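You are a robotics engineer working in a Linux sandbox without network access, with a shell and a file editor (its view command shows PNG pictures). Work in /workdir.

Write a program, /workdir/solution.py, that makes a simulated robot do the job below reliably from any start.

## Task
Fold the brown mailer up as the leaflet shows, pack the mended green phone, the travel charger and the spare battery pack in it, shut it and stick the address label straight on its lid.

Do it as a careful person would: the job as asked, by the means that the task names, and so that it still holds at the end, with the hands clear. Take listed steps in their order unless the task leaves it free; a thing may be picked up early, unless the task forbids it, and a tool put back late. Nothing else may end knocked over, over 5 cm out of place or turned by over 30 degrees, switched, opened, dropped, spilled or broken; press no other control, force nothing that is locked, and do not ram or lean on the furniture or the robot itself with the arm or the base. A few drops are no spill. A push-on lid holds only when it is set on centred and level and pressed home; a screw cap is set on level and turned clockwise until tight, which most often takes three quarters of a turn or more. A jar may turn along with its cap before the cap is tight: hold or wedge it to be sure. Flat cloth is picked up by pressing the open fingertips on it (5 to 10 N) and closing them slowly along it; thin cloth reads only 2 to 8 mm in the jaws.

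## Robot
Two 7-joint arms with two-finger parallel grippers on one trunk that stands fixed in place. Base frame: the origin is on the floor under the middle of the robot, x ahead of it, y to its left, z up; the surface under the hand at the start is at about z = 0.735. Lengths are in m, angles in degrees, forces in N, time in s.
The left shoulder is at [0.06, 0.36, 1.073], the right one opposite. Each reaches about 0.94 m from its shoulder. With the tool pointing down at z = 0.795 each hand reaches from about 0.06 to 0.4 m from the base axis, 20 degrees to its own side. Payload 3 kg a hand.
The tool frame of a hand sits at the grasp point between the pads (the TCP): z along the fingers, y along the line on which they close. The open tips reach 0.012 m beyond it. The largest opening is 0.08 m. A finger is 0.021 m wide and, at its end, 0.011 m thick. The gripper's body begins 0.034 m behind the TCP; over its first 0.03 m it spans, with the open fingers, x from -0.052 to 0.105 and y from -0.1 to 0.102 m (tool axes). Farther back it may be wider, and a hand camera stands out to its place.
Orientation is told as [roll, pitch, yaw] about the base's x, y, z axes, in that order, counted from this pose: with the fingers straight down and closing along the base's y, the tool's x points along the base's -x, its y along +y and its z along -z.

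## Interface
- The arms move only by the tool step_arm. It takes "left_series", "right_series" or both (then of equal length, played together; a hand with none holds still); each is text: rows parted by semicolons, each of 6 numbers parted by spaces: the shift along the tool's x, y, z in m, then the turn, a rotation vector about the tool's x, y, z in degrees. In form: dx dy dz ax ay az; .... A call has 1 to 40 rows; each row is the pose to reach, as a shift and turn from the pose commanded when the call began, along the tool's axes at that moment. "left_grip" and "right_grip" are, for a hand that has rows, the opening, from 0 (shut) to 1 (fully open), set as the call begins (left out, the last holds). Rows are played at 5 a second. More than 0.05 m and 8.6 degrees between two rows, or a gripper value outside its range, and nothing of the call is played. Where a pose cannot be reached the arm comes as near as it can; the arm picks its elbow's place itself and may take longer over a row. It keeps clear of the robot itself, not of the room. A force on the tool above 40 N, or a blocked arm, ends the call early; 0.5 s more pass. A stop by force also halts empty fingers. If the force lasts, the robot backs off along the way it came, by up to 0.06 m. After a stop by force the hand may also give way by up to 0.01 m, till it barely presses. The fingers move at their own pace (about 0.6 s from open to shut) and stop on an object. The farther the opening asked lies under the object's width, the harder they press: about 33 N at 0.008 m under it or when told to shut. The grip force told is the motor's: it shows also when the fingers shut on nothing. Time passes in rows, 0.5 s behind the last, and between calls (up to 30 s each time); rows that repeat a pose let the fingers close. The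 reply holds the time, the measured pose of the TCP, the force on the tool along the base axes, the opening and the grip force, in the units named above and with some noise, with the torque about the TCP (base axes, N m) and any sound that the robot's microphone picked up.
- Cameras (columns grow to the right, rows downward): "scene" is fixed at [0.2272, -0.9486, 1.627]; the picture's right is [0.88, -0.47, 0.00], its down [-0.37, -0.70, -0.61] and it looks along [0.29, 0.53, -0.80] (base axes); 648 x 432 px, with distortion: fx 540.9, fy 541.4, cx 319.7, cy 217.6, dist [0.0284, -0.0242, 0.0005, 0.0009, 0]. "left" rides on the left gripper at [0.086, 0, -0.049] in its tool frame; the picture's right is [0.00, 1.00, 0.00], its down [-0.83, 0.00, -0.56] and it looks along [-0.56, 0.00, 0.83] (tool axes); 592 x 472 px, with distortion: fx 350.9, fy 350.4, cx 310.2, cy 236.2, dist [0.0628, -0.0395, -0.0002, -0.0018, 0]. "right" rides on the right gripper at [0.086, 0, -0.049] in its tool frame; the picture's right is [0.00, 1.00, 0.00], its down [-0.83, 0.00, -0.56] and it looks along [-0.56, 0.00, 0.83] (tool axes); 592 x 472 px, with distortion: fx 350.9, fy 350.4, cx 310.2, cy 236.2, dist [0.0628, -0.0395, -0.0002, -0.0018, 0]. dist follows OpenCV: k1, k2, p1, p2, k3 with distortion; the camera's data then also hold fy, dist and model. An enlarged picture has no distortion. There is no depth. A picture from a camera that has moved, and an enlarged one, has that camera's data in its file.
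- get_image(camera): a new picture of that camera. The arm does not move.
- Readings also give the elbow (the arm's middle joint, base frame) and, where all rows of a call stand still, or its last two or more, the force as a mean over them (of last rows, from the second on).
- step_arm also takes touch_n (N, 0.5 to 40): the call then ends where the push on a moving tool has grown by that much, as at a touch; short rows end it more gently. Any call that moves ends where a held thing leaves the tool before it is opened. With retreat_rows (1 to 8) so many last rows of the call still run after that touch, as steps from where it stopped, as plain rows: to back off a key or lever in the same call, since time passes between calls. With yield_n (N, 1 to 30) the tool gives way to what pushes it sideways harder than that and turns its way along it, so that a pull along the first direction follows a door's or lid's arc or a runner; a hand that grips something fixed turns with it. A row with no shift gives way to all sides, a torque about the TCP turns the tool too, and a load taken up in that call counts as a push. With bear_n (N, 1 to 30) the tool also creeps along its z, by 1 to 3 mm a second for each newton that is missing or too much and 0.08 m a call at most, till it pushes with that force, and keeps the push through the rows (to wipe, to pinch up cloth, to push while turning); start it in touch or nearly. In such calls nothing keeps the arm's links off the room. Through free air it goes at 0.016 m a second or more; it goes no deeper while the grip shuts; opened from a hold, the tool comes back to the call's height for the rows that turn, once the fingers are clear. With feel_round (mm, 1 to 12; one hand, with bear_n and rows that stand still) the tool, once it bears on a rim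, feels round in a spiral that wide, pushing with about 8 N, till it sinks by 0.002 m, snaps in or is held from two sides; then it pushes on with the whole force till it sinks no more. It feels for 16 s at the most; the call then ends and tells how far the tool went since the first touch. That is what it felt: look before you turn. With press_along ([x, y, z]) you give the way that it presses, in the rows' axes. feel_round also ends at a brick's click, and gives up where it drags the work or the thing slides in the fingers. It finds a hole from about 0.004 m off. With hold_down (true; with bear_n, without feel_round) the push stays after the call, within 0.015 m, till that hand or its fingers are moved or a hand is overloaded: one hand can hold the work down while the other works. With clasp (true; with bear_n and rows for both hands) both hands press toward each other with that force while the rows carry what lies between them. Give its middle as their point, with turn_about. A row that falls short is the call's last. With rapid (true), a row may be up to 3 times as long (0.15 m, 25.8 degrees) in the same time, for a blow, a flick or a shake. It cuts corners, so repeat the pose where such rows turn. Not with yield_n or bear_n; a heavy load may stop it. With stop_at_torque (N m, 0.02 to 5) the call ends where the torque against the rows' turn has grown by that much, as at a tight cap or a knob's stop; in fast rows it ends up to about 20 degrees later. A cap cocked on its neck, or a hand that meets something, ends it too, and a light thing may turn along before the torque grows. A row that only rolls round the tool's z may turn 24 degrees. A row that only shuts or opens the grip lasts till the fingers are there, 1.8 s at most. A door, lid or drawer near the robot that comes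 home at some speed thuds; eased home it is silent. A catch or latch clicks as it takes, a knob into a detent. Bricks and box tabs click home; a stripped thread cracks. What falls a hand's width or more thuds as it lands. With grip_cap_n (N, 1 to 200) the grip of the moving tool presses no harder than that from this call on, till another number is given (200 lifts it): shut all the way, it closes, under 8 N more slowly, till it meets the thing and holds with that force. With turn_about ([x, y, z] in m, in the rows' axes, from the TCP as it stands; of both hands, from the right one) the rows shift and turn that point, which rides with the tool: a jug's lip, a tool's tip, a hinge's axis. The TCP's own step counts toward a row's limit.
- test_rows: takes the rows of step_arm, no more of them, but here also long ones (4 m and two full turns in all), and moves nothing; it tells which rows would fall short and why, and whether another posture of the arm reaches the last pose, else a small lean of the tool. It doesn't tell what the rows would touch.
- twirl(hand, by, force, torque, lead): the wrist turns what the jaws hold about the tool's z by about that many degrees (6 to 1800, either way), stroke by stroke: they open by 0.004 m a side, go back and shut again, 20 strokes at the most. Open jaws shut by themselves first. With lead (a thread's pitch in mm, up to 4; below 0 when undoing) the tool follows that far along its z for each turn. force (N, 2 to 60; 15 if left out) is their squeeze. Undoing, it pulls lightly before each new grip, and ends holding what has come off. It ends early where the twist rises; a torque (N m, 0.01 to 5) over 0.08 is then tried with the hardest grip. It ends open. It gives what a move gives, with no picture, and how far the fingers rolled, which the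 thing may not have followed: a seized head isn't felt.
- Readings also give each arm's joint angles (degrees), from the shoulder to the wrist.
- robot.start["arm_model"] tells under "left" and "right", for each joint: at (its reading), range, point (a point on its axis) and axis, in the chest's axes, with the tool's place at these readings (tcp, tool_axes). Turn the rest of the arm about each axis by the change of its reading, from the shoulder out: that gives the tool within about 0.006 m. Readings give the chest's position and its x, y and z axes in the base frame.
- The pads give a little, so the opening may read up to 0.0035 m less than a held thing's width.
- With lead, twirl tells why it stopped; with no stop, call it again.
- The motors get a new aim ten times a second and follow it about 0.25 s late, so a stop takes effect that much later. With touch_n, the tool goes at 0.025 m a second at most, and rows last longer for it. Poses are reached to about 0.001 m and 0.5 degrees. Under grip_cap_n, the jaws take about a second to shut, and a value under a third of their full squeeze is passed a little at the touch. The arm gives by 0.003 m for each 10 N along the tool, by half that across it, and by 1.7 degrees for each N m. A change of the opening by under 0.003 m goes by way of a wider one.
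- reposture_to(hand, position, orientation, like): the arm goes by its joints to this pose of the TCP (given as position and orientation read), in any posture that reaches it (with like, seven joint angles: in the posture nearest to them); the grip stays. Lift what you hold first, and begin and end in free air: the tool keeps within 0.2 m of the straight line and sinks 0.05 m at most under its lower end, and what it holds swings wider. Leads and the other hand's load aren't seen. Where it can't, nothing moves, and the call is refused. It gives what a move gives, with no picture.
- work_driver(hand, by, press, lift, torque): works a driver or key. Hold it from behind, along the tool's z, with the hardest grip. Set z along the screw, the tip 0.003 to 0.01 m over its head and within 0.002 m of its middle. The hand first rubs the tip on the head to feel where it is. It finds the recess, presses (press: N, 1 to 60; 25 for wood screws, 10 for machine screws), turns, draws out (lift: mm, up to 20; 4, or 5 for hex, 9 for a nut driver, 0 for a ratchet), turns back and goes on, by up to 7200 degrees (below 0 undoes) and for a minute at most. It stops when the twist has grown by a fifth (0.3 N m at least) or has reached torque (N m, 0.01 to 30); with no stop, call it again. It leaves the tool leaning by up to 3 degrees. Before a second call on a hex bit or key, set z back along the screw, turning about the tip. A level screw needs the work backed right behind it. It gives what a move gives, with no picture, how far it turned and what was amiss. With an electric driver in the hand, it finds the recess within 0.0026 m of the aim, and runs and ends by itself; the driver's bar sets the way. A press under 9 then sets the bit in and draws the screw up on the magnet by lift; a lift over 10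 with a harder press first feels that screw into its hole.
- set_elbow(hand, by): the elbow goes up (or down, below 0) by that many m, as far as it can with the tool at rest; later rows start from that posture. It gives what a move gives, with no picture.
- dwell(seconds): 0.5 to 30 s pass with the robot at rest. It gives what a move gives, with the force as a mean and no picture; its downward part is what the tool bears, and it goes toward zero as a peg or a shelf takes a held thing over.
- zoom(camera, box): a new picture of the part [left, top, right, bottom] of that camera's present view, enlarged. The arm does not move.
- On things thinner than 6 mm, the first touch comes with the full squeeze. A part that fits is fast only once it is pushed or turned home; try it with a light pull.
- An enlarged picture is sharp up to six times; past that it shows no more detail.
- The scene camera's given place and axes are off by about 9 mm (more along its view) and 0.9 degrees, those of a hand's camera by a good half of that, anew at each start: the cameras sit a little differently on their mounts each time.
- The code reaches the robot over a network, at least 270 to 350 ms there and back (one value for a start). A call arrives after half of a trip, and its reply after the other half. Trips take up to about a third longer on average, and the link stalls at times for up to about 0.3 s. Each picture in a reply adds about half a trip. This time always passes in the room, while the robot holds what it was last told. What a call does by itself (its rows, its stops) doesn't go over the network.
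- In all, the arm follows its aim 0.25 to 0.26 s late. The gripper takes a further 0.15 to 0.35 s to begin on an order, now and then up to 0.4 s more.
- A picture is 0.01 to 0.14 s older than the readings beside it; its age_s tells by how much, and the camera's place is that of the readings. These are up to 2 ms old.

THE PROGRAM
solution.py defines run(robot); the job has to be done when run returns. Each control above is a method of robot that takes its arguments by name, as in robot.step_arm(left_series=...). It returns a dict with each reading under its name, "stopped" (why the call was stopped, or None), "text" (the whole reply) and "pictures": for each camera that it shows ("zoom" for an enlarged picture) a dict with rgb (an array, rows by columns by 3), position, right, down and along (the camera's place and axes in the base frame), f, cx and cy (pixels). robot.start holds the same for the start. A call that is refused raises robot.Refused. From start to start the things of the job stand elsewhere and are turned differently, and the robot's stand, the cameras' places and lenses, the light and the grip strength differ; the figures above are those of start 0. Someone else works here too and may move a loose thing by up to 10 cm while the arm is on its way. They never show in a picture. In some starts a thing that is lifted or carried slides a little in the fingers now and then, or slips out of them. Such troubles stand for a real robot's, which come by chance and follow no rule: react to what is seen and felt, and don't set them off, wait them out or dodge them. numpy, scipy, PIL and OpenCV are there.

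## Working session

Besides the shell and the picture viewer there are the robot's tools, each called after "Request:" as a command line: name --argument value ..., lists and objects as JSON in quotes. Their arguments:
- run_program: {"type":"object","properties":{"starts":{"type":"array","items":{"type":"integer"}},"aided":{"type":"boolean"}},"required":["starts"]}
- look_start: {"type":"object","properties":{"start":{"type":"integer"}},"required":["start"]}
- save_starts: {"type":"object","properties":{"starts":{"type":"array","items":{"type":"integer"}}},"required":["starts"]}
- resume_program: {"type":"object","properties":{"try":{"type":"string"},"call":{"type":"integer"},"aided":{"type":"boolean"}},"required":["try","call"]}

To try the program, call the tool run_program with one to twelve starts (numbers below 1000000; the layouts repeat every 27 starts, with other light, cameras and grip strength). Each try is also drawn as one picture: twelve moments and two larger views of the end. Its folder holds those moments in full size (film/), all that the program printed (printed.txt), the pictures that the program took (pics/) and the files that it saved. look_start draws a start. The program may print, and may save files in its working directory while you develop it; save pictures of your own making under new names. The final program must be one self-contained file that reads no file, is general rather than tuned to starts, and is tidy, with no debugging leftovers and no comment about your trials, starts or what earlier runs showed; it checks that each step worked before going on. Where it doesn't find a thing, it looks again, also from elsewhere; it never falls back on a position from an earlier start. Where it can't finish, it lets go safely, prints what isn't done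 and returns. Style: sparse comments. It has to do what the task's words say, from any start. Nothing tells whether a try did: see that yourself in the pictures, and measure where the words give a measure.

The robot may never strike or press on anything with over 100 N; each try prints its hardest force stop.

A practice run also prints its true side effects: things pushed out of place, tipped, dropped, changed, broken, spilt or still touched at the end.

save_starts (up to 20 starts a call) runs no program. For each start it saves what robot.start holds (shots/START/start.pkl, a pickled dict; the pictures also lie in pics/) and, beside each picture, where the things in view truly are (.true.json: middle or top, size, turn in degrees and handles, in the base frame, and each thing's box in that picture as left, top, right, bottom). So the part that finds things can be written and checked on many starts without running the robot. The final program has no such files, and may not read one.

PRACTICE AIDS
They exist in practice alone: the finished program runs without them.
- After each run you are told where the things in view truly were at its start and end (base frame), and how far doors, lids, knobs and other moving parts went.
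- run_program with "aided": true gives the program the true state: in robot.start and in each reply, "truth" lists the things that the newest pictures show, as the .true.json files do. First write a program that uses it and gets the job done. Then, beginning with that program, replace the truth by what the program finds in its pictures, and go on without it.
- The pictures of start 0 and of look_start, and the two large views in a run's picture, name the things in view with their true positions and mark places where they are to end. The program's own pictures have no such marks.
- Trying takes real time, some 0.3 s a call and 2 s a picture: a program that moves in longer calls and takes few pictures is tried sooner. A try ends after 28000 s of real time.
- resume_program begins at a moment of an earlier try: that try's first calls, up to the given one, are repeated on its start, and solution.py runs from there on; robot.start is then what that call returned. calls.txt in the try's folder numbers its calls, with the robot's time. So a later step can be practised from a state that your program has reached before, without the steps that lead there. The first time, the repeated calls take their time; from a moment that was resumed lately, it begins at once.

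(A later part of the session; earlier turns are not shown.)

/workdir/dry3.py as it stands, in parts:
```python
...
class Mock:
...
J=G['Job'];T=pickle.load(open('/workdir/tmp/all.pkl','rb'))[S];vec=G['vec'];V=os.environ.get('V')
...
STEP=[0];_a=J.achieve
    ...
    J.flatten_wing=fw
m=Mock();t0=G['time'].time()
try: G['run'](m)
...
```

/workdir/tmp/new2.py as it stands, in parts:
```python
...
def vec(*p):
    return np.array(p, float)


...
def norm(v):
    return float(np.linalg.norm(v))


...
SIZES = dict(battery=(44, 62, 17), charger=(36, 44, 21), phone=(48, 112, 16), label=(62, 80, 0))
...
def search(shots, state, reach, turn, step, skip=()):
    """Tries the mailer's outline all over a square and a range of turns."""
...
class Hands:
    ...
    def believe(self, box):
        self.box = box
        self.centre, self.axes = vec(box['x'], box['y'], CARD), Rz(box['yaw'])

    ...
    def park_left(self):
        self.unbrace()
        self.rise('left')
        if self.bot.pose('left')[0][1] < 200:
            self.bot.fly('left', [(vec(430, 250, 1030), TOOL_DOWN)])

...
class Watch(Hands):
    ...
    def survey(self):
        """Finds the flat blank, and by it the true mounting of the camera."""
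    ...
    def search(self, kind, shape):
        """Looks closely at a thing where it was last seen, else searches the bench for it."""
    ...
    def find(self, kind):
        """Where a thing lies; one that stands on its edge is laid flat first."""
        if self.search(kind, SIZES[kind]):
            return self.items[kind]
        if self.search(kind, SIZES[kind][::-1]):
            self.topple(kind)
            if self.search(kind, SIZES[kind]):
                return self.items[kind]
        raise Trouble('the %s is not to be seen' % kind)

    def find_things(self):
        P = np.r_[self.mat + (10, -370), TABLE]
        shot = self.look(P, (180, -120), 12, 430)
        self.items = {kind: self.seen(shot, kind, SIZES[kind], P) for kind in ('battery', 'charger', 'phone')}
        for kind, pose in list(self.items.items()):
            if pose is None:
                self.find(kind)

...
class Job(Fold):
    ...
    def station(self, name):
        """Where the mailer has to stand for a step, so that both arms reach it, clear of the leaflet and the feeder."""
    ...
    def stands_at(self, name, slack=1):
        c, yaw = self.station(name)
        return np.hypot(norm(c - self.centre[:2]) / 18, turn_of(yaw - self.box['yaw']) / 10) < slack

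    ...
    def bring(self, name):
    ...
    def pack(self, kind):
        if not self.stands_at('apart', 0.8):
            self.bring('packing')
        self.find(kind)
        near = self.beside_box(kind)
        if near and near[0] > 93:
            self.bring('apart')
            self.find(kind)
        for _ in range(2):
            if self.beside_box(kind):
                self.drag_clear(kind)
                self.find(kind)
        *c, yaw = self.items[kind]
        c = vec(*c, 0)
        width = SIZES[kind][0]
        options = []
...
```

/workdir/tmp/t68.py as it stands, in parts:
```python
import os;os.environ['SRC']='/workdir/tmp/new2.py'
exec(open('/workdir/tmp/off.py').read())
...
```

```bash
cd /workdir; python3 - <<'E'
s=open('tmp/new2.py').read()
a="        if self.search(kind, SIZES[kind][::-1]):\n"
assert s.count(a)==1
s=s.replace(a,"        if self.search(kind, SIZES[kind][::-1]) and norm((self.items[kind] - self.centre)[:2]) > 190:\n")
open('tmp/new2.py','w').write(s)
E
sed -n '/^class Bot/,/^class /p' tmp/new2.py | sed -n '/def via/,/def fly/p' | head -110; sleep 100; tail -n 20 tmp/f12.txt tmp/f14.txt tmp/f4.txt
```

```text
    def via(self, hand, poses, grip=None, step=40, ang=8, hold=0, soft=False, loose=False, **kw):
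        """Moves through the poses and rests for hold rows. With soft, a stop is returned instead of raised;
        with loose, card that slides out of the fingers doesn't end the move."""
        path = []
        for p, R in poses:
            path += between(path[-1] if path else self.aim[hand], (np.array(p, float), R), step, ang)
        path += path[-1:] * hold
        for attempt in range(12):
            why = self.send(hand, path, grip, **kw)
            if self.holder == OTHER[hand] and '(%s hand)' % self.holder in why and attempt < 2:
                self.sync(self.holder)
                self.bear(self.holder)
            elif not (loose and 'held thing left' in why):
                break
            i = int(np.argmin([norm(p - self.pose(hand)[0]) for p, R in path]))
            path = between(self.aim[hand], path[i]) + path[i + 1:]
            if grip is not None and abs(grip - self.width(hand)) < 3.5:
                grip = None
        if why not in ('', 'touch') and not soft:
            raise Trouble(why)
        return why

    def go(self, hand, p, R=None, **kw):
        return self.via(hand, [(p, self.aim[hand][1] if R is None else R)], **kw)

    def shift(self, hand, d, **kw):
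        return self.go(hand, self.aim[hand][0] + d, **kw)

    def exact(self, hand, p, R):
        """Goes to a pose and takes up the arm's own error."""
        self.go(hand, p, R, hold=1)
        for _ in range(2):
            if norm(self.pose(hand)[0] - p) < 0.6:
                break
            self.sync(hand)
            self.go(hand, p, R, hold=1)
        self.sync(hand)

    def touch(self, hand, d, force=2, step=1):
        return self.shift(hand, d, touch_n=force, step=step, soft=True)

    def bear(self, hand, force=30, shift=0):
        """Presses straight down, and keeps pressing while the other hand works."""
        self.shift(hand, shift, step=0.7, hold=4, bear_n=force, hold_down=True,
                   press_along=(-UP @ self.aim[hand][1]).tolist())
        self.holder = hand


# ---- The mailer


def blank_panels():
    """Each panel of the flat blank as (parent, point of its hinge, axis of its hinge, outline).

    B: base, FW and BW: front and back wall, L: lid, TF: tuck flap. After L or R for the side, FE and BE: front and
    back ear, OW: outer wall, WT: wall top, IW: inner wall, LW: lid wing.
    """
    front = [(-89.8, -51.3), (-89.8, -111.7), (-10.5, -111.7), (-8, -104.5), (0, -101.2), (8, -104.5), (10.5, -111.7),
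             (89.8, -111.7), (89.8, -51.3)]
    flap = [(77.2, 212.2), (77.2, 245), (75, 254), (69, 262), (62, 265), (54, 266.2), (-54, 266.2), (-62, 265),
            (-69, 262), (-75, 254), (-77.2, 245), (-77.2, 212.2)]
    ear = [(90, 55), (133, 55), (136.8, 58.5), (136.8, 94.7), (111.5, 108.7), (90, 109.8)]
    outer = [(93.2, -51.3), (99, -52.8), (154.4, -52.8), (154.4, 52.8), (99, 52.8), (93.2, 51.3)]
    top = [(154.4, -48.7), (161.1, -48.7), (161.1, 48.7), (154.4, 48.7)]
    inner = [(161.1, -48.7), (219.3, -45.7), (219.3, -10), (222.3, -9.5), (222.3, 9.5), (219.3, 10), (219.3, 45.7),
             (161.1, 48.7)]
    wing = [(82, 114), (91.5, 116), (103.8, 122), (115.8, 132.7), (125.6, 144.6), (133.6, 156.7), (133.6, 186.7),
            (82, 205.2)]
    panels = dict(B=(None, None, None, [(-93.2, -51.3), (93.2, -51.3), (93.2, 51.3), (-93.2, 51.3)]),
                  FW=('B', (0, -51.3), (-1, 0), front),
                  BW=('B', (0, 51.3), (1, 0), [(89.8, 51.3), (89.8, 112.2), (-89.8, 112.2), (-89.8, 51.3)]),
                  L=('BW', (0, 112.2), (1, 0), [(82.4, 112.2), (82.4, 212.2), (-82.4, 212.2), (-82.4, 112.2)]),
                  TF=('L', (0, 212.2), (1, 0), flap))
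    for k, side in (('L', -1), ('R', 1)):
        for name, parent, outline in (('FE', 'FW', [(x, -y) for x, y in ear]), ('BE', 'BW', ear), ('OW', 'B', outer),
                                      ('WT', k + 'OW', top), ('IW', k + 'WT', inner), ('LW', 'L', wing)):
            panels[k + name] = parent, (side * outline[0][0], 0), (0, -side), [(side * x, y) for x, y in outline]
    return panels


PANELS = blank_panels()


def panel_frames(angles):
    """Each panel's turn and shift away from the flat blank, at these hinge angles."""
    frames = {}
    for k, (parent, pivot, axis, _) in PANELS.items():
        if parent is None:
            frames[k] = np.eye(3), np.zeros(3)
            continue
        R, t = frames[parent]
        Q = rot([*axis, 0], angles.get(k, 0))
        p = np.array([*pivot, 0.0])
        frames[k] = R @ Q, t + R @ (p - Q @ p)
    return frames


def family(*names):
    """The numbers of these panels and of all that hang on them."""
    names = set(names)
    for name, (parent, *_) in PANELS.items():
        if parent in names:
            names.add(name)
    return [i for i, name in enumerate(PANELS) if name in names]


def placed(state):
    """The panels' turns and shifts in the base frame."""
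    M = Rz(state['yaw'])
    c = vec(state['x'], state['y'], CARD)
==> tmp/f12.txt <==

==> tmp/f14.txt <==

==> tmp/f4.txt <==
```

```bash
cd /workdir; for i in $(seq 80); do pgrep -f dry3.py >/dev/null || break; sleep 1; done; tail -n 20 tmp/f12.txt tmp/f14.txt tmp/f4.txt
```

```text
==> tmp/f12.txt <==

==> tmp/f14.txt <==

==> tmp/f4.txt <==
```

```bash
cd /workdir; python3 - <<'E'
s=open('dry3.py').read()
s=s.replace("m=Mock();","""_st=J.steps
def st2(s):
    L=_st(s)
    def jump():
        survey(s);find_things(s);c,yaw=s.station('packing')
        s.believe(dict(x=c[0],y=c[1],yaw=yaw,FW=84.5,BW=85,L=-36,TF=15,LOW=90,LWT=89,LIW=91,ROW=90,RWT=89,RIW=91,LFE=89,LBE=89,RFE=89,RBE=89));s.safe_z=270;STEP[0]=9;s.items['phone']=vec(508,-852,6);s.park_left()
    return [('jump',jump,lambda:1)]+L[9:12]
J.steps=st2
m=Mock();""")
open('dry3.py','w').write(s)
E
for s in 12 14; do (FORCE=1 OMP_NUM_THREADS=1 K=9 SRC=/workdir/tmp/new2.py OUT=f$s.pkl timeout 100 python3 -u dry3.py $s > tmp/f$s.txt 2>&1 &) ; done; sleep 2; for i in $(seq 100); do pgrep -f "dry3.py 1" >/dev/null || break; sleep 1; [ -f tmp/f12.pkl -a -f tmp/f14.pkl ] && break; done; tail -n 20 tmp/f12.txt tmp/f14.txt
```

```text
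==> tmp/f12.txt <==
charger put near
toppled [ 510. -270.  738.]
The mailer is folded, packed, shut and labelled.
12 dry gap 43 126 calls 308 s cpu 28 pushes 0 room {}

==> tmp/f14.txt <==
charger put near
toppled [ 510. -270.  738.]
The mailer is folded, packed, shut and labelled.
14 dry gap 43 127 calls 309 s cpu 28 pushes 0 room {}
```

```bash
cd /workdir; grep -n "self.doubted = " tmp/new2.py; python3 - <<'E'
import re
s=open('tmp/new2.py').read()
def rep(a,b):
    global s
    assert s.count(a)==1,a
    s=s.replace(a,b)
rep("""        if not self.stands_at('apart', 0.8):
            self.bring('packing')
""","""        if kind != self.strayed:
            self.bring('packing')
""")
rep("""        if near and near[0] > 93:
            self.bring('apart')
""","""        if near and near[0] > 93:  # the box gives way to a thing that has fallen beside it
            self.strayed = kind
            self.bring('apart')
""")
m=re.search(r"\n        self\.doubted = [^\n]*\n",s)
s=s[:m.end()]+"        self.strayed = None\n"+s[m.end():]
open('tmp/new2.py','w').write(s)
E
python3 final/lint.py tmp/new2.py | tail -2; awk 'length>120' tmp/new2.py; rm -f tmp/f12.pkl tmp/f14.pkl
(FORCE=1 OMP_NUM_THREADS=1 K=9 SRC=/workdir/tmp/new2.py OUT=f12.pkl timeout 100 python3 -u dry3.py 12 > tmp/f12.txt 2>&1 &); OMP_NUM_THREADS=1 K=9 SRC=/workdir/tmp/new2.py OUT=f14.pkl timeout 100 python3 -u dry3.py 14; sleep 8; cat tmp/f12.txt; diff solution.py tmp/new2.py; sed -n '/^def flat/,/^def /p;/^def heading/,/^def /p' tmp/new2.py
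```

```text
909:        self.doubted = 0
1165:        self.doubted = complex(x, y)
unused ['run']
[]
The mailer is folded, packed, shut and labelled.
14 dry gap 43 102 calls 250 s cpu 18 pushes 0 room {}
charger put near
toppled [ 510. -340.  738.]
793c793
< def spot(shot, state, kind, centre, half):
---
> def spot(shot, state, kind, centre, half, shape=None):
798c798
<     *size, high = SIZES[kind]
---
>     *size, high = shape or SIZES[kind]
800,801c800,802
<     for c in outlines(mask, 9 if kind == 'battery' else 5, 15):
<         if not 0.6 < cv2.contourArea(c) / np.prod(size) < 2:
---
>     thin, most = (15, 2) if size[0] > high else (9, 3.5)
>     for c in outlines(mask, 9 if kind == 'battery' else 5, thin):
>         if not 0.6 < cv2.contourArea(c) / np.prod(size) < most:
908a910
>         self.strayed = None
1149,1150c1151,1152
<     def seen(self, shot, kind, P, half=260):
<         found = [f[1:] for f in spot(shot, self.box, kind, (P[0], P[1], TABLE + SIZES[kind][2]), (half, half))
---
>     def seen(self, shot, kind, shape, P, half=260):
>         found = [f[1:] for f in spot(shot, self.box, kind, (P[0], P[1], TABLE + shape[2]), (half, half), shape)
1167c1169
<     def find(self, kind):
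---
>     def search(self, kind, shape):
1176c1178
<                                                        max(250, self.safe_z + 20)), kind, P, 170)
---
>                                                        max(250, self.safe_z + 20)), kind, shape, P, 170)
1178c1180
<                     return self.items[kind]
---
>                     return True
1180c1182,1209
<             self.items[kind] = self.seen(self.look(P, (180, -120), 12, 430), kind, P)
---
>             self.items[kind] = self.seen(self.look(P, (180, -120), 12, 430), kind, shape, P)
>         return False
> 
>     def topple(self, kind):
>         """Tips a thing that stands on its long edge over, toward the middle of the bench."""
>         hand = 'right'
>         bot = self.bot
>         x, y, yaw = self.items[kind]
>         ahead = heading(yaw) * np.copysign(1, heading(yaw)[:2] @ (self.mat - (x, y + 420)))
>         p = vec(x, y, TABLE + SIZES[kind][0] - 9 + TIP)
>         way = [p - ahead * 40 + UP * (self.safe_z - 40), p - ahead * 40, p + ahead * 12, p + ahead * 12 + UP * 90]
>         path = max(([(q, lean(0, 0, yaw + cam)) for q in way] for cam in (0, 90, 180, 270)),
>                    key=lambda path: bot.posture(hand, path)[0][0])
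>         self.rise(hand)
>         bot.fly(hand, path)
>         bot.go(hand, way[1] + UP * 50, grip=0, hold=3)
>         if bot.via(hand, path[1:3], step=6, touch_n=9):
>             raise Trouble('a finger met something')
>         bot.via(hand, path[3:])
> 
>     def find(self, kind):
>         """Where a thing lies; one that stands on its edge is laid flat first."""
>         if self.search(kind, SIZES[kind]):
>             return self.items[kind]
>         if self.search(kind, SIZES[kind][::-1]) and norm((self.items[kind] - self.centre)[:2]) > 190:
>             self.topple(kind)
>             if self.search(kind, SIZES[kind]):
>                 return self.items[kind]
1186c1215
<         self.items = {kind: self.seen(shot, kind, P) for kind in ('battery', 'charger', 'phone')}
---
>         self.items = {kind: self.seen(shot, kind, SIZES[kind], P) for kind in ('battery', 'charger', 'phone')}
1893c1922
<         return vec(max(510, x - 150), -340), -85
---
>         return vec(max(510, x - 150), np.clip(y + 110, -340, -270) if name == 'apart' else -340), -85
2067a2097,2103
>     def beside_box(self, kind):
>         """Where a thing lies, in the box's axes, if that is too near the box for the hand to take it."""
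>         x, y, _ = self.axes.T @ (np.r_[self.items[kind][:2], 0] - self.centre)
>         if 5 < box_distance(vec(x, y, 0)[None], (-93, -53, -99), (93, 53 + 80 * (y > 53), 99))[0] < 115:
>             return x, y
>         return None
> 
2072,2074c2108
<         x, y, _ = self.axes.T @ (np.r_[self.items[kind][:2], 0] - self.centre)
<         if not 5 < box_distance(vec(x, y, 0)[None], (-93, -53, -99), (93, 53 + 80 * (y > 53), 99))[0] < 115:
<             return False
---
>         x, y = self.beside_box(kind)
2093d2126
<         return True
2096c2129,2130
<         self.bring('packing')
---
>         if kind != self.strayed:
>             self.bring('packing')
2097a2132,2136
>         near = self.beside_box(kind)
>         if near and near[0] > 93:  # the box gives way to a thing that has fallen beside it
>             self.strayed = kind
>             self.bring('apart')
>             self.find(kind)
2099c2138,2139
<             if self.drag_clear(kind):
---
>             if self.beside_box(kind):
>                 self.drag_clear(kind)
def flat(p):
    return complex(p[0], p[1])


def heading(a):
def heading(a):
    return np.array([cos(a), sin(a), 0.0])


def span(a, b, step):
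```

```bash
cd /workdir; cat tmp/f12.txt; cp tmp/new2.py solution.py; cp solution.py final/sol4.py; pkill -f dry3.py
```

```text
charger put near
toppled [ 510. -340.  738.]
The mailer is folded, packed, shut and labelled.
12 dry gap 43 126 calls 308 s cpu 27 pushes 0 room {}
```

Request:
run_program --starts '[66,68,81,82,83,84,85,86,87,88,89,90]'

```text
start 66: the program ran to its end; ended at 1751 s after 746 calls; force stops 1, the hardest at 40 N; side effects: none; picture: runs/111_start66/film.png
truly, at the start (base frame, m): brown mailer middle [0.45, -0.431, 0.738], turned 28.0 degrees; mended green phone middle [0.413, -0.694, 0.743], turned -163.0 degrees; brown mailer inside top [0.448, -0.428, 0.74], turned 28.0 degrees; travel charger middle [0.598, -0.73, 0.745], turned 116.0 degrees; spare battery pack middle [0.702, -0.656, 0.743], turned -77.0 degrees; address label middle [0.446, -0.033, 0.81], turned -87.0 degrees; label feeder middle [0.489, -0.031, 0.772], turned -87.0 degrees; brown mailer front wall middle [0.489, -0.503, 0.738], turned to 0.0 degrees (shut 90.0, open 0.0); brown mailer left front ear middle [0.389, -0.555, 0.738], turned to -0.0 degrees (shut 90.0, open 0.0); brown mailer left outer wall middle [0.341, -0.49, 0.738], turned to -0.0 degrees (shut 90.0, open 0.0); brown mailer right front ear middle [0.587, -0.449, 0.738], turned to -0.0 degrees (shut 90.0, open 0.0); brown mailer back wall middle [0.411, -0.359, 0.738], turned to -0.0 degrees (shut 90.0, open 0.0); brown mailer right outer wall middle [0.559, -0.372, 0.738], turned to -0.0 degrees (shut 90.0, open 0.0); brown mailer left wall top middle [0.311, -0.506, 0.738], turned to -0.0 degrees (shut 90.0, open 0.0); brown mailer left back ear middle [0.313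, -0.414, 0.738], turned to 0.0 degrees (shut 90.0, open 0.0); brown mailer right lid wing middle [0.465, -0.239, 0.738], turned to 0.0 degrees (shut 90.0, open 0.0)
truly, at the end (base frame, m): brown mailer middle [0.518, -0.274, 0.738], turned -84.0 degrees; brown mailer inside top [0.522, -0.274, 0.74], turned -84.0 degrees; address label middle [0.517, -0.275, 0.799], turned -84.0 degrees; brown mailer lid middle [0.52, -0.274, 0.797], turned to 92.7 degrees (shut 90.0, open 0.0); brown mailer left wall top middle [0.509, -0.184, 0.799], turned to 91.5 degrees (shut 90.0, open 0.0); brown mailer right wall top middle [0.527, -0.364, 0.799], turned to 90.6 degrees (shut 90.0, open 0.0); brown mailer back wall middle [0.569, -0.269, 0.769], turned to 89.9 degrees (shut 90.0, open 0.0); brown mailer left lid wing middle [0.513, -0.197, 0.775], turned to 102.9 degrees (shut 90.0, open 0.0); brown mailer right lid wing middle [0.529, -0.356, 0.775], turned to 89.0 degrees (shut 90.0, open 0.0); brown mailer tuck flap middle [0.47, -0.279, 0.768], turned to 86.6 degrees (shut 90.0, open 0.0); brown mailer left inner wall middle [0.51, -0.188, 0.77], turned to 87.8 degrees (shut 90.0, open 0.0); brown mailer left back ear middle [0.538, -0.181, 0.768], turned to 89.4 degrees (shut 90.0, open 0.0); brown mailer front wall middle [0.465, -0.279, 0.769], turned to 85.7 degrees (shut 90.0, open 0.0); brown mailer right inner wall middle [0.527, -0.36, 0.77], turned to 88.8 degrees (shut 90.0, open 0.0); brown mailer right back ear middle [0.556, -0.361, 0.768], turned to 89.4 degrees (shut 90.0, open 0.0); brown mailer left outer wall middle [0.509, -0.181, 0.769], turned to 89.5 degrees (shut 90.0, open 0.0)
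truly, parts that move: brown mailer front wall turns from 90 (shut) to 0 (open) degrees: 0 at the start, -0.1 to 149 on the way, 85.7 at the end; brown mailer left front ear turns from 90 (shut) to 0 (open) degrees: -0 at the start, -10.6 to 156.9 on the way, 89.4 at the end; brown mailer left outer wall turns from 90 (shut) to 0 (open) degrees: -0 at the start, -0 to 90.6 on the way, 89.5 at the end; brown mailer right front ear turns from 90 (shut) to 0 (open) degrees: -0 at the start, -28.1 to 166.7 on the way, 89.4 at the end; brown mailer back wall turns from 90 (shut) to 0 (open) degrees: -0 at the start, -0.1 to 150.4 on the way, 89.9 at the end; brown mailer right outer wall turns from 90 (shut) to 0 (open) degrees: -0 at the start, -0.9 to 90.6 on the way, 89.5 at the end; brown mailer left wall top turns from 90 (shut) to 0 (open) degrees: -0 at the start, -0.9 to 93.2 on the way, 91.5 at the end; brown mailer left back ear turns from 90 (shut) to 0 (open) degrees: 0 at the start, -34.2 to 150.5 on the way, 89.4 at the end
While packing the charger: it has slipped.
While sticking the label on: stopped in row 12 (right hand): the force on the tool passed its limit at 40 N (the readings are from after the stop); the commanded pose is now the measured one.
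The mailer is folded, packed, shut and labelled.

start 68: the program ran to its end; ended at 1645 s after 700 calls; force stops 0; side effects: none; picture: runs/111_start68/film.png
truly, at the start (base frame, m): brown mailer middle [0.515, -0.426, 0.739], turned -79.0 degrees; mended green phone middle [0.511, -0.658, 0.746], turned 7.0 degrees; brown mailer inside top [0.519, -0.425, 0.74], turned -79.0 degrees; travel charger middle [0.762, -0.649, 0.745], turned 56.0 degrees; spare battery pack middle [0.63, -0.633, 0.745], turned -75.0 degrees; address label middle [0.555, 0.014, 0.81], turned -87.0 degrees; brown mailer right front ear middle [0.457, -0.552, 0.739], turned to -0.0 degrees (shut 90.0, open 0.0); brown mailer front wall middle [0.435, -0.441, 0.739], turned to 0.0 degrees (shut 90.0, open 0.0); brown mailer right outer wall middle [0.538, -0.548, 0.739], turned to -0.6 degrees (shut 90.0, open 0.0); label feeder middle [0.598, 0.016, 0.772], turned -87.0 degrees; brown mailer right wall top middle [0.544, -0.581, 0.738], turned to -0.7 degrees (shut 90.0, open 0.0); brown mailer right inner wall middle [0.55, -0.614, 0.737], turned to -0.4 degrees (shut 90.0, open 0.0); brown mailer left front ear middle [0.415, -0.33, 0.739], turned to 0.1 degrees (shut 90.0, open 0.0); brown mailer right back ear middle [0.615, -0.522, 0.739], turned to -0.0 degrees (shut 90.0, open 0.0); brown mailer back wall middle [0.596, -0.411, 0.739], turned to -0.1 degrees (shut 90.0, open 0.0); brown mailer left outer wall middle [0.492, -0.304, 0.739], turned to 0.1 degrees (shut 90.0, open 0.0)
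truly, at the end (base frame, m): brown mailer middle [0.51, -0.274, 0.738], turned -85.0 degrees; brown mailer inside top [0.514, -0.273, 0.74], turned -85.0 degrees; address label middle [0.511, -0.275, 0.799], turned -85.0 degrees; brown mailer lid middle [0.513, -0.273, 0.797], turned to 93.7 degrees (shut 90.0, open 0.0); brown mailer left wall top middle [0.502, -0.184, 0.799], turned to 91.0 degrees (shut 90.0, open 0.0); brown mailer right wall top middle [0.518, -0.364, 0.799], turned to 90.7 degrees (shut 90.0, open 0.0); brown mailer back wall middle [0.562, -0.269, 0.769], turned to 88.9 degrees (shut 90.0, open 0.0); brown mailer left lid wing middle [0.507, -0.197, 0.775], turned to 102.9 degrees (shut 90.0, open 0.0); brown mailer right lid wing middle [0.521, -0.355, 0.775], turned to 89.0 degrees (shut 90.0, open 0.0); brown mailer tuck flap middle [0.462, -0.278, 0.768], turned to 85.5 degrees (shut 90.0, open 0.0); brown mailer right inner wall middle [0.518, -0.36, 0.77], turned to 88.6 degrees (shut 90.0, open 0.0); brown mailer left inner wall middle [0.502, -0.188, 0.77], turned to 88.3 degrees (shut 90.0, open 0.0); brown mailer left back ear middle [0.531, -0.181, 0.768], turned to 89.4 degrees (shut 90.0, open 0.0); brown mailer right back ear middle [0.548, -0.361, 0.768], turned to 89.4 degrees (shut 90.0, open 0.0); brown mailer front wall middle [0.456, -0.279, 0.769], turned to 84.7 degrees (shut 90.0, open 0.0); brown mailer left outer wall middle [0.501, -0.181, 0.769], turned to 89.5 degrees (shut 90.0, open 0.0)
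truly, parts that move: brown mailer right front ear turns from 90 (shut) to 0 (open) degrees: -0 at the start, -27.2 to 168.2 on the way, 89.4 at the end; brown mailer front wall turns from 90 (shut) to 0 (open) degrees: 0 at the start, -0.1 to 148.4 on the way, 84.7 at the end; brown mailer right outer wall turns from 90 (shut) to 0 (open) degrees: -0.6 at the start, -1.1 to 90.4 on the way, 89.5 at the end; brown mailer right wall top turns from 90 (shut) to 0 (open) degrees: -0.7 at the start, -1.3 to 98.1 on the way, 90.7 at the end; brown mailer right inner wall turns from 90 (shut) to 0 (open) degrees: -0.4 at the start, -0.4 to 110 on the way, 88.6 at the end; brown mailer left front ear turns from 90 (shut) to 0 (open) degrees: 0.1 at the start, -9.6 to 153.9 on the way, 89.4 at the end; brown mailer right back ear turns from 90 (shut) to 0 (open) degrees: -0 at the start, -32.4 to 156.6 on the way, 89.4 at the end; brown mailer back wall turns from 90 (shut) to 0 (open) degrees: -0.1 at the start, -0.2 to 150 on the way, 88.9 at the end
While setting the charger aside: it has moved.
While setting the charger aside: it has moved.
The mailer is folded, packed, shut and labelled.

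start 81: the program ran to its end; ended at 1690 s after 715 calls; force stops 0; side effects: none; picture: runs/111_start81/film.png
truly, at the start (base frame, m): brown mailer middle [0.656, -0.478, 0.739], turned 29.0 degrees; mended green phone middle [0.543, -0.722, 0.743], turned -79.0 degrees; brown mailer inside top [0.654, -0.474, 0.74], turned 29.0 degrees; travel charger middle [0.598, -0.63, 0.75], turned -175.0 degrees; spare battery pack middle [0.655, -0.726, 0.743], turned 80.0 degrees; address label middle [0.533, -0.034, 0.81], turned -89.0 degrees; label feeder middle [0.576, -0.033, 0.772], turned -89.0 degrees; coin motor middle [0.167, -0.73, 0.745], turned -180.0 degrees; earpiece middle [0.167, -0.79, 0.745], turned -180.0 degrees; front camera middle [0.117, -0.79, 0.745], turned -180.0 degrees; charging board middle [0.117, -0.73, 0.745], turned -180.0 degrees; main board middle [0.107, -0.668, 0.745], turned -180.0 degrees; thumb nut middle [0.49, 0.105, 0.744], turned 90.0 degrees; thumb nut middle [0.565, 0.105, 0.744], turned 90.0 degrees; orange battery middle [0.092, -0.875, 0.746], turned -180.0 degrees; brown mailer tuck flap middle [0.539, -0.27, 0.739], turned to 0.0 degrees (shut 90.0, open 0.0)
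truly, at the end (base frame, m): brown mailer middle [0.516, -0.275, 0.738], turned -88.0 degrees; brown mailer inside top [0.52, -0.275, 0.74], turned -88.0 degrees; address label middle [0.519, -0.275, 0.799], turned -88.0 degrees; brown mailer lid middle [0.518, -0.275, 0.797], turned to 93.4 degrees (shut 90.0, open 0.0); brown mailer left wall top middle [0.513, -0.185, 0.8], turned to 90.2 degrees (shut 90.0, open 0.0); brown mailer right wall top middle [0.519, -0.365, 0.8], turned to 87.9 degrees (shut 90.0, open 0.0); brown mailer back wall middle [0.568, -0.273, 0.769], turned to 89.3 degrees (shut 90.0, open 0.0); brown mailer left lid wing middle [0.517, -0.198, 0.776], turned to 103.0 degrees (shut 90.0, open 0.0); brown mailer right lid wing middle [0.522, -0.357, 0.775], turned to 89.0 degrees (shut 90.0, open 0.0); brown mailer tuck flap middle [0.468, -0.276, 0.768], turned to 85.8 degrees (shut 90.0, open 0.0); brown mailer left inner wall middle [0.513, -0.188, 0.77], turned to 89.2 degrees (shut 90.0, open 0.0); brown mailer left back ear middle [0.542, -0.184, 0.768], turned to 89.4 degrees (shut 90.0, open 0.0); brown mailer right inner wall middle [0.519, -0.361, 0.77], turned to 91.4 degrees (shut 90.0, open 0.0); brown mailer right back ear middle [0.549, -0.364, 0.768], turned to 89.4 degrees (shut 90.0, open 0.0); brown mailer front wall middle [0.461, -0.277, 0.769], turned to 83.7 degrees (shut 90.0, open 0.0); brown mailer left outer wall middle [0.513, -0.181, 0.769], turned to 89.5 degrees (shut 90.0, open 0.0)
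truly, parts that move: brown mailer tuck flap turns from 90 (shut) to 0 (open) degrees: 0 at the start, 0 to 112.7 on the way, 85.8 at the end; brown mailer left lid wing turns from 90 (shut) to 0 (open) degrees: 0 at the start, 0 to 172 on the way, 103 at the end; brown mailer left back ear turns from 90 (shut) to 0 (open) degrees: 0 at the start, -36.6 to 154.5 on the way, 89.4 at the end; brown mailer back wall turns from 90 (shut) to 0 (open) degrees: 0 at the start, -0.1 to 151 on the way, 89.3 at the end; brown mailer lid turns from 90 (shut) to 0 (open) degrees: 0 at the start, -73.6 to 93.4 on the way, 93.4 at the end; brown mailer left outer wall turns from 90 (shut) to 0 (open) degrees: 0 at the start, -0.5 to 90.8 on the way, 89.5 at the end; brown mailer left wall top turns from 90 (shut) to 0 (open) degrees: 0 at the start, -0.2 to 90.9 on the way, 90.2 at the end; brown mailer left inner wall turns from 90 (shut) to 0 (open) degrees: 0 at the start, 0 to 110.8 on the way, 89.2 at the end
The mailer is folded, packed, shut and labelled.

start 82: the program ran to its end; ended at 1558 s after 646 calls; force stops 0; side effects: none; picture: runs/111_start82/film.png
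truly, at the start (base frame, m): brown mailer middle [0.5, -0.385, 0.738], turned 130.0 degrees; mended green phone middle [0.437, -0.705, 0.743], turned 26.0 degrees; brown mailer inside top [0.497, -0.387, 0.74], turned 130.0 degrees; travel charger middle [0.576, -0.642, 0.745], turned -149.0 degrees; spare battery pack middle [0.824, -0.61, 0.743], turned 66.0 degrees; address label middle [0.523, 0.015, 0.81], turned -90.0 degrees; label feeder middle [0.566, 0.015, 0.772], turned -90.0 degrees; brown mailer right front ear middle [0.488, -0.247, 0.738], turned to -0.0 degrees (shut 90.0, open 0.0); thumb nut middle [0.515, 0.155, 0.744], turned 90.0 degrees; brown mailer lid middle [0.376, -0.49, 0.738], turned to -0.0 degrees (shut 90.0, open 0.0); thumb nut middle [0.44, 0.155, 0.744], turned 90.0 degrees; brown mailer tuck flap middle [0.318, -0.54, 0.738], turned to -0.0 degrees (shut 90.0, open 0.0); brown mailer right inner wall middle [0.376, -0.239, 0.738], turned to -0.0 degrees (shut 90.0, open 0.0); brown mailer right wall top middle [0.397, -0.264, 0.738], turned to -0.0 degrees (shut 90.0, open 0.0); brown mailer left lid wing middle [0.444, -0.569, 0.738], turned to 0.0 degrees (shut 90.0, open 0.0); pressure plate middle [0.655, 0.17, 0.749], turned -90.0 degrees
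truly, at the end (base frame, m): brown mailer middle [0.519, -0.274, 0.738], turned -85.0 degrees; brown mailer inside top [0.523, -0.273, 0.74], turned -85.0 degrees; address label middle [0.519, -0.275, 0.799], turned -85.0 degrees; brown mailer lid middle [0.522, -0.273, 0.797], turned to 93.2 degrees (shut 90.0, open 0.0); brown mailer left wall top middle [0.511, -0.184, 0.8], turned to 89.9 degrees (shut 90.0, open 0.0); brown mailer right wall top middle [0.528, -0.363, 0.8], turned to 89.6 degrees (shut 90.0, open 0.0); brown mailer back wall middle [0.571, -0.269, 0.769], turned to 89.4 degrees (shut 90.0, open 0.0); brown mailer left lid wing middle [0.515, -0.197, 0.776], turned to 102.9 degrees (shut 90.0, open 0.0); brown mailer right lid wing middle [0.53, -0.355, 0.775], turned to 89.0 degrees (shut 90.0, open 0.0); brown mailer tuck flap middle [0.472, -0.278, 0.768], turned to 86.0 degrees (shut 90.0, open 0.0); brown mailer left inner wall middle [0.511, -0.187, 0.77], turned to 89.4 degrees (shut 90.0, open 0.0); brown mailer left back ear middle [0.54, -0.181, 0.768], turned to 89.4 degrees (shut 90.0, open 0.0); brown mailer right inner wall middle [0.528, -0.36, 0.77], turned to 89.7 degrees (shut 90.0, open 0.0); brown mailer front wall middle [0.465, -0.279, 0.769], turned to 84.4 degrees (shut 90.0, open 0.0); brown mailer right back ear middle [0.557, -0.36, 0.768], turned to 89.4 degrees (shut 90.0, open 0.0); brown mailer left outer wall middle [0.51, -0.18, 0.769], turned to 89.5 degrees (shut 90.0, open 0.0)
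truly, parts that move: brown mailer right front ear turns from 90 (shut) to 0 (open) degrees: -0 at the start, -26 to 167.5 on the way, 89.4 at the end; brown mailer lid turns from 90 (shut) to 0 (open) degrees: -0 at the start, -73.9 to 93.2 on the way, 93.2 at the end; brown mailer tuck flap turns from 90 (shut) to 0 (open) degrees: -0 at the start, -0 to 113.7 on the way, 86 at the end; brown mailer right inner wall turns from 90 (shut) to 0 (open) degrees: -0 at the start, -0.1 to 110.5 on the way, 89.7 at the end; brown mailer right wall top turns from 90 (shut) to 0 (open) degrees: -0 at the start, -1.2 to 97.2 on the way, 89.6 at the end; brown mailer left lid wing turns from 90 (shut) to 0 (open) degrees: 0 at the start, 0 to 172 on the way, 102.9 at the end; brown mailer back wall turns from 90 (shut) to 0 (open) degrees: -0 at the start, -0.1 to 150.1 on the way, 89.4 at the end; brown mailer right lid wing turns from 90 (shut) to 0 (open) degrees: -0 at the start, -16.7 to 157.9 on the way, 89 at the end
While packing the charger: it has moved.
The mailer is folded, packed, shut and labelled.

start 83: the program ran to its end; ended at 1793 s after 741 calls; force stops 0; side effects: none; picture: runs/111_start83/film.png
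truly, at the start (base frame, m): brown mailer middle [0.556, -0.543, 0.739], turned -31.0 degrees; mended green phone middle [0.422, -0.592, 0.747], turned -109.0 degrees; brown mailer inside top [0.558, -0.539, 0.74], turned -31.0 degrees; travel charger middle [0.43, -0.713, 0.745], turned 131.0 degrees; spare battery pack middle [0.788, -0.6, 0.746], turned -107.0 degrees; address label middle [0.523, 0.015, 0.81], turned -90.0 degrees; label feeder middle [0.566, 0.015, 0.772], turned -90.0 degrees; brown mailer left outer wall middle [0.45, -0.479, 0.739], turned to -0.1 degrees (shut 90.0, open 0.0); brown mailer left front ear middle [0.418, -0.554, 0.739], turned to 0.6 degrees (shut 90.0, open 0.0); brown mailer left wall top middle [0.421, -0.462, 0.739], turned to -0.0 degrees (shut 90.0, open 0.0); brown mailer left inner wall middle [0.392, -0.445, 0.739], turned to -0.0 degrees (shut 90.0, open 0.0); brown mailer left back ear middle [0.501, -0.416, 0.739], turned to -0.0 degrees (shut 90.0, open 0.0); brown mailer front wall middle [0.514, -0.613, 0.738], turned to -1.0 degrees (shut 90.0, open 0.0); thumb nut middle [0.515, 0.155, 0.744], turned 90.0 degrees; brown mailer back wall middle [0.598, -0.472, 0.739], turned to -0.3 degrees (shut 90.0, open 0.0); thumb nut middle [0.44, 0.155, 0.744], turned 90.0 degrees
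truly, at the end (base frame, m): brown mailer middle [0.514, -0.274, 0.738], turned -86.0 degrees; brown mailer inside top [0.518, -0.274, 0.74], turned -86.0 degrees; address label middle [0.517, -0.273, 0.799], turned -86.0 degrees; brown mailer lid middle [0.517, -0.274, 0.797], turned to 93.5 degrees (shut 90.0, open 0.0); brown mailer left wall top middle [0.507, -0.184, 0.8], turned to 89.5 degrees (shut 90.0, open 0.0); brown mailer right wall top middle [0.521, -0.364, 0.8], turned to 89.3 degrees (shut 90.0, open 0.0); brown mailer back wall middle [0.566, -0.27, 0.769], turned to 89.1 degrees (shut 90.0, open 0.0); brown mailer left lid wing middle [0.512, -0.197, 0.776], turned to 103.1 degrees (shut 90.0, open 0.0); brown mailer right lid wing middle [0.524, -0.356, 0.775], turned to 89.0 degrees (shut 90.0, open 0.0); brown mailer tuck flap middle [0.466, -0.278, 0.768], turned to 85.6 degrees (shut 90.0, open 0.0); brown mailer left back ear middle [0.537, -0.182, 0.768], turned to 89.4 degrees (shut 90.0, open 0.0); brown mailer right back ear middle [0.55, -0.362, 0.768], turned to 89.4 degrees (shut 90.0, open 0.0); brown mailer left inner wall middle [0.508, -0.188, 0.77], turned to 89.8 degrees (shut 90.0, open 0.0); brown mailer right inner wall middle [0.521, -0.36, 0.77], turned to 90.0 degrees (shut 90.0, open 0.0); brown mailer front wall middle [0.459, -0.278, 0.769], turned to 83.8 degrees (shut 90.0, open 0.0); brown mailer left outer wall middle [0.507, -0.181, 0.769], turned to 89.5 degrees (shut 90.0, open 0.0)
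truly, parts that move: brown mailer left outer wall turns from 90 (shut) to 0 (open) degrees: -0.1 at the start, -0.1 to 90.5 on the way, 89.5 at the end; brown mailer left front ear turns from 90 (shut) to 0 (open) degrees: 0.6 at the start, -9.2 to 156.7 on the way, 89.4 at the end; brown mailer left wall top turns from 90 (shut) to 0 (open) degrees: -0 at the start, -0.1 to 90.8 on the way, 89.5 at the end; brown mailer left inner wall turns from 90 (shut) to 0 (open) degrees: -0 at the start, -0.4 to 111.2 on the way, 89.8 at the end; brown mailer left back ear turns from 90 (shut) to 0 (open) degrees: -0 at the start, -35.2 to 149.8 on the way, 89.4 at the end; brown mailer front wall turns from 90 (shut) to 0 (open) degrees: -1 at the start, -2.1 to 148 on the way, 83.8 at the end; brown mailer back wall turns from 90 (shut) to 0 (open) degrees: -0.3 at the start, -0.3 to 150.6 on the way, 89.1 at the end; brown mailer right back ear turns from 90 (shut) to 0 (open) degrees: 0.1 at the start, -35.2 to 157.5 on the way, 89.4 at the end
While setting the phone aside: something is in its place.
The mailer is folded, packed, shut and labelled.

start 84: the program ran to its end; ended at 1487 s after 639 calls; force stops 0; side effects: none; picture: runs/111_start84/film.png
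truly, at the start (base frame, m): brown mailer middle [0.608, -0.251, 0.738], turned 135.0 degrees; mended green phone middle [0.678, -0.736, 0.743], turned 92.0 degrees; brown mailer inside top [0.605, -0.254, 0.74], turned 135.0 degrees; travel charger middle [0.537, -0.718, 0.745], turned -96.0 degrees; spare battery pack middle [0.502, -0.609, 0.743], turned -108.0 degrees; address label middle [0.58, 0.013, 0.81], turned -89.0 degrees; brown mailer right inner wall middle [0.473, -0.116, 0.738], turned to -0.0 degrees (shut 90.0, open 0.0); brown mailer right wall top middle [0.496, -0.139, 0.738], turned to -0.0 degrees (shut 90.0, open 0.0); label feeder middle [0.623, 0.014, 0.772], turned -89.0 degrees; brown mailer tuck flap middle [0.438, -0.419, 0.738], turned to -0.0 degrees (shut 90.0, open 0.0); brown mailer right outer wall middle [0.52, -0.163, 0.738], turned to -0.0 degrees (shut 90.0, open 0.0); brown mailer right front ear middle [0.586, -0.114, 0.738], turned to -0.0 degrees (shut 90.0, open 0.0); brown mailer lid middle [0.493, -0.365, 0.738], turned to -0.0 degrees (shut 90.0, open 0.0); brown mailer right back ear middle [0.471, -0.228, 0.738], turned to 0.0 degrees (shut 90.0, open 0.0); brown mailer left lid wing middle [0.566, -0.439, 0.738], turned to 0.0 degrees (shut 90.0, open 0.0); thumb nut middle [0.49, 0.155, 0.744], turned 90.0 degrees
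truly, at the end (base frame, m): brown mailer middle [0.514, -0.272, 0.738], turned -88.0 degrees; brown mailer inside top [0.518, -0.272, 0.74], turned -88.0 degrees; address label middle [0.517, -0.274, 0.799], turned -87.0 degrees; brown mailer lid middle [0.517, -0.272, 0.797], turned to 94.1 degrees (shut 90.0, open 0.0); brown mailer right wall top middle [0.518, -0.362, 0.8], turned to 90.1 degrees (shut 90.0, open 0.0); brown mailer left wall top middle [0.51, -0.182, 0.8], turned to 89.8 degrees (shut 90.0, open 0.0); brown mailer back wall middle [0.566, -0.27, 0.769], turned to 88.5 degrees (shut 90.0, open 0.0); brown mailer left lid wing middle [0.515, -0.195, 0.775], turned to 102.8 degrees (shut 90.0, open 0.0); brown mailer right lid wing middle [0.522, -0.354, 0.775], turned to 89.0 degrees (shut 90.0, open 0.0); brown mailer tuck flap middle [0.467, -0.274, 0.768], turned to 85.0 degrees (shut 90.0, open 0.0); brown mailer right back ear middle [0.547, -0.361, 0.768], turned to 89.4 degrees (shut 90.0, open 0.0); brown mailer right inner wall middle [0.518, -0.359, 0.77], turned to 89.2 degrees (shut 90.0, open 0.0); brown mailer left back ear middle [0.54, -0.181, 0.768], turned to 89.4 degrees (shut 90.0, open 0.0); brown mailer left inner wall middle [0.51, -0.186, 0.77], turned to 89.5 degrees (shut 90.0, open 0.0); brown mailer front wall middle [0.46, -0.275, 0.769], turned to 84.7 degrees (shut 90.0, open 0.0); brown mailer right outer wall middle [0.518, -0.366, 0.769], turned to 89.5 degrees (shut 90.0, open 0.0)
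truly, parts that move: brown mailer right inner wall turns from 90 (shut) to 0 (open) degrees: -0 at the start, -0 to 107.1 on the way, 89.2 at the end; brown mailer right wall top turns from 90 (shut) to 0 (open) degrees: -0 at the start, -1.2 to 98.2 on the way, 90.1 at the end; brown mailer tuck flap turns from 90 (shut) to 0 (open) degrees: -0 at the start, -0 to 111.1 on the way, 85 at the end; brown mailer right outer wall turns from 90 (shut) to 0 (open) degrees: -0 at the start, -2.7 to 90.4 on the way, 89.5 at the end; brown mailer right front ear turns from 90 (shut) to 0 (open) degrees: -0 at the start, -30.1 to 167.1 on the way, 89.4 at the end; brown mailer lid turns from 90 (shut) to 0 (open) degrees: -0 at the start, -72.2 to 94.1 on the way, 94.1 at the end; brown mailer right back ear turns from 90 (shut) to 0 (open) degrees: 0 at the start, -32.6 to 157.9 on the way, 89.4 at the end; brown mailer left lid wing turns from 90 (shut) to 0 (open) degrees: 0 at the start, -1.5 to 172 on the way, 102.8 at the end
While setting the phone aside: it has moved.
The mailer is folded, packed, shut and labelled.

start 85: the program ran to its end; ended at 1542 s after 651 calls; force stops 0; side effects: none; picture: runs/111_start85/film.png
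truly, at the start (base frame, m): brown mailer middle [0.565, -0.37, 0.738], turned 103.0 degrees; mended green phone middle [0.402, -0.824, 0.743], turned -69.0 degrees; brown mailer inside top [0.562, -0.371, 0.74], turned 103.0 degrees; travel charger middle [0.458, -0.729, 0.745], turned -8.0 degrees; spare battery pack middle [0.55, -0.777, 0.743], turned 136.0 degrees; address label middle [0.473, -0.085, 0.81], turned -90.0 degrees; label feeder middle [0.516, -0.085, 0.772], turned -90.0 degrees; thumb nut middle [0.465, 0.055, 0.744], turned 90.0 degrees; thumb nut middle [0.39, 0.055, 0.744], turned 90.0 degrees; brown mailer right inner wall middle [0.523, -0.184, 0.738], turned to -0.0 degrees (shut 90.0, open 0.0); pressure plate middle [0.605, 0.07, 0.749], turned -90.0 degrees; brown mailer left lid wing middle [0.43, -0.508, 0.738], turned to 0.0 degrees (shut 90.0, open 0.0); thumb nut middle [0.465, 0.125, 0.744], turned 90.0 degrees; brown mailer right wall top middle [0.53, -0.217, 0.738], turned to -0.0 degrees (shut 90.0, open 0.0); thumb nut middle [0.39, 0.125, 0.744], turned 90.0 degrees; brown mailer left back ear middle [0.512, -0.498, 0.738], turned to 0.0 degrees (shut 90.0, open 0.0)
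truly, at the end (base frame, m): brown mailer middle [0.506, -0.29, 0.738], turned -85.0 degrees; brown mailer inside top [0.51, -0.29, 0.74], turned -85.0 degrees; address label middle [0.509, -0.291, 0.799], turned -85.0 degrees; brown mailer lid middle [0.51, -0.29, 0.797], turned to 95.1 degrees (shut 90.0, open 0.0); brown mailer right wall top middle [0.514, -0.38, 0.799], turned to 90.8 degrees (shut 90.0, open 0.0); brown mailer left wall top middle [0.498, -0.2, 0.8], turned to 87.3 degrees (shut 90.0, open 0.0); brown mailer back wall middle [0.559, -0.286, 0.769], turned to 87.5 degrees (shut 90.0, open 0.0); brown mailer left lid wing middle [0.505, -0.213, 0.775], turned to 103.0 degrees (shut 90.0, open 0.0); brown mailer right lid wing middle [0.518, -0.372, 0.775], turned to 89.0 degrees (shut 90.0, open 0.0); brown mailer tuck flap middle [0.459, -0.294, 0.768], turned to 83.9 degrees (shut 90.0, open 0.0); brown mailer right back ear middle [0.544, -0.378, 0.769], turned to 89.4 degrees (shut 90.0, open 0.0); brown mailer right inner wall middle [0.513, -0.376, 0.77], turned to 88.5 degrees (shut 90.0, open 0.0); brown mailer left back ear middle [0.528, -0.198, 0.769], turned to 89.4 degrees (shut 90.0, open 0.0); brown mailer left inner wall middle [0.499, -0.204, 0.77], turned to 92.0 degrees (shut 90.0, open 0.0); brown mailer front wall middle [0.452, -0.295, 0.769], turned to 84.6 degrees (shut 90.0, open 0.0); brown mailer right outer wall middle [0.514, -0.383, 0.769], turned to 89.5 degrees (shut 90.0, open 0.0)
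truly, parts that move: brown mailer right inner wall turns from 90 (shut) to 0 (open) degrees: -0 at the start, -0.2 to 110.3 on the way, 88.5 at the end; brown mailer left lid wing turns from 90 (shut) to 0 (open) degrees: 0 at the start, 0 to 172 on the way, 103 at the end; brown mailer right wall top turns from 90 (shut) to 0 (open) degrees: -0 at the start, -1.2 to 96.8 on the way, 90.8 at the end; brown mailer left back ear turns from 90 (shut) to 0 (open) degrees: 0 at the start, -27.8 to 149 on the way, 89.4 at the end; brown mailer lid turns from 90 (shut) to 0 (open) degrees: -0 at the start, -73.8 to 95.1 on the way, 95.1 at the end; brown mailer tuck flap turns from 90 (shut) to 0 (open) degrees: -0 at the start, -0 to 114.2 on the way, 83.9 at the end; brown mailer back wall turns from 90 (shut) to 0 (open) degrees: -0 at the start, -0.1 to 148.5 on the way, 87.5 at the end; brown mailer right lid wing turns from 90 (shut) to 0 (open) degrees: 0 at the start, -16 to 153.4 on the way, 89 at the end
While setting the battery aside: it has moved.
The mailer is folded, packed, shut and labelled.

start 86: the program ran to its end; ended at 1637 s after 706 calls; force stops 1, the hardest at 40 N; side effects: none; picture: runs/111_start86/film.png
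truly, at the start (base frame, m): brown mailer middle [0.591, -0.381, 0.738], turned 88.0 degrees; mended green phone middle [0.422, -0.707, 0.743], turned -87.0 degrees; brown mailer inside top [0.587, -0.381, 0.74], turned 88.0 degrees; travel charger middle [0.545, -0.669, 0.745], turned -78.0 degrees; spare battery pack middle [0.636, -0.667, 0.743], turned -69.0 degrees; address label middle [0.462, -0.038, 0.81], turned -89.0 degrees; label feeder middle [0.505, -0.037, 0.772], turned -89.0 degrees; brown mailer right inner wall middle [0.596, -0.19, 0.738], turned to -0.0 degrees (shut 90.0, open 0.0); brown mailer left lid wing middle [0.426, -0.481, 0.738], turned to 0.0 degrees (shut 90.0, open 0.0); brown mailer right wall top middle [0.595, -0.223, 0.738], turned to -0.0 degrees (shut 90.0, open 0.0); brown mailer right back ear middle [0.513, -0.266, 0.738], turned to 0.0 degrees (shut 90.0, open 0.0); thumb nut middle [0.465, 0.105, 0.744], turned 90.0 degrees; brown mailer left back ear middle [0.507, -0.491, 0.738], turned to 0.0 degrees (shut 90.0, open 0.0); brown mailer right lid wing middle [0.431, -0.272, 0.738], turned to 0.0 degrees (shut 90.0, open 0.0); thumb nut middle [0.39, 0.105, 0.744], turned 90.0 degrees; brown mailer right outer wall middle [0.594, -0.257, 0.738], turned to -0.0 degrees (shut 90.0, open 0.0)
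truly, at the end (base frame, m): brown mailer middle [0.511, -0.274, 0.738], turned -86.0 degrees; brown mailer inside top [0.515, -0.274, 0.74], turned -86.0 degrees; address label middle [0.512, -0.274, 0.799], turned -86.0 degrees; brown mailer lid middle [0.513, -0.274, 0.797], turned to 93.0 degrees (shut 90.0, open 0.0); brown mailer left wall top middle [0.505, -0.184, 0.8], turned to 88.4 degrees (shut 90.0, open 0.0); brown mailer right wall top middle [0.517, -0.364, 0.8], turned to 85.6 degrees (shut 90.0, open 0.0); brown mailer back wall middle [0.562, -0.271, 0.769], turned to 89.7 degrees (shut 90.0, open 0.0); brown mailer left lid wing middle [0.509, -0.197, 0.776], turned to 103.0 degrees (shut 90.0, open 0.0); brown mailer right lid wing middle [0.519, -0.356, 0.775], turned to 89.0 degrees (shut 90.0, open 0.0); brown mailer tuck flap middle [0.463, -0.277, 0.768], turned to 86.3 degrees (shut 90.0, open 0.0); brown mailer left inner wall middle [0.505, -0.188, 0.77], turned to 90.9 degrees (shut 90.0, open 0.0); brown mailer left back ear middle [0.534, -0.182, 0.768], turned to 89.4 degrees (shut 90.0, open 0.0); brown mailer right inner wall middle [0.516, -0.36, 0.77], turned to 93.7 degrees (shut 90.0, open 0.0); brown mailer front wall middle [0.456, -0.277, 0.769], turned to 83.9 degrees (shut 90.0, open 0.0); brown mailer right back ear middle [0.546, -0.362, 0.768], turned to 89.4 degrees (shut 90.0, open 0.0); brown mailer left outer wall middle [0.505, -0.18, 0.769], turned to 89.5 degrees (shut 90.0, open 0.0)
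truly, parts that move: brown mailer right inner wall turns from 90 (shut) to 0 (open) degrees: -0 at the start, -0.2 to 109.6 on the way, 93.7 at the end; brown mailer left lid wing turns from 90 (shut) to 0 (open) degrees: 0 at the start, 0 to 172 on the way, 103 at the end; brown mailer right wall top turns from 90 (shut) to 0 (open) degrees: -0 at the start, -1.3 to 90.6 on the way, 85.6 at the end; brown mailer right back ear turns from 90 (shut) to 0 (open) degrees: 0 at the start, -39.8 to 159.2 on the way, 89.4 at the end; brown mailer left back ear turns from 90 (shut) to 0 (open) degrees: 0 at the start, -39.8 to 152.4 on the way, 89.4 at the end; brown mailer right lid wing turns from 90 (shut) to 0 (open) degrees: 0 at the start, -16 to 160.3 on the way, 89 at the end; brown mailer right outer wall turns from 90 (shut) to 0 (open) degrees: -0 at the start, -1 to 90.5 on the way, 89.5 at the end; brown mailer lid turns from 90 (shut) to 0 (open) degrees: -0 at the start, -72.7 to 93 on the way, 93 at the end
While setting the phone aside: it has moved.
The mailer is folded, packed, shut and labelled.

start 87: the program ran to its end; ended at 1621 s after 675 calls; force stops 0; side effects: none; picture: runs/111_start87/film.png
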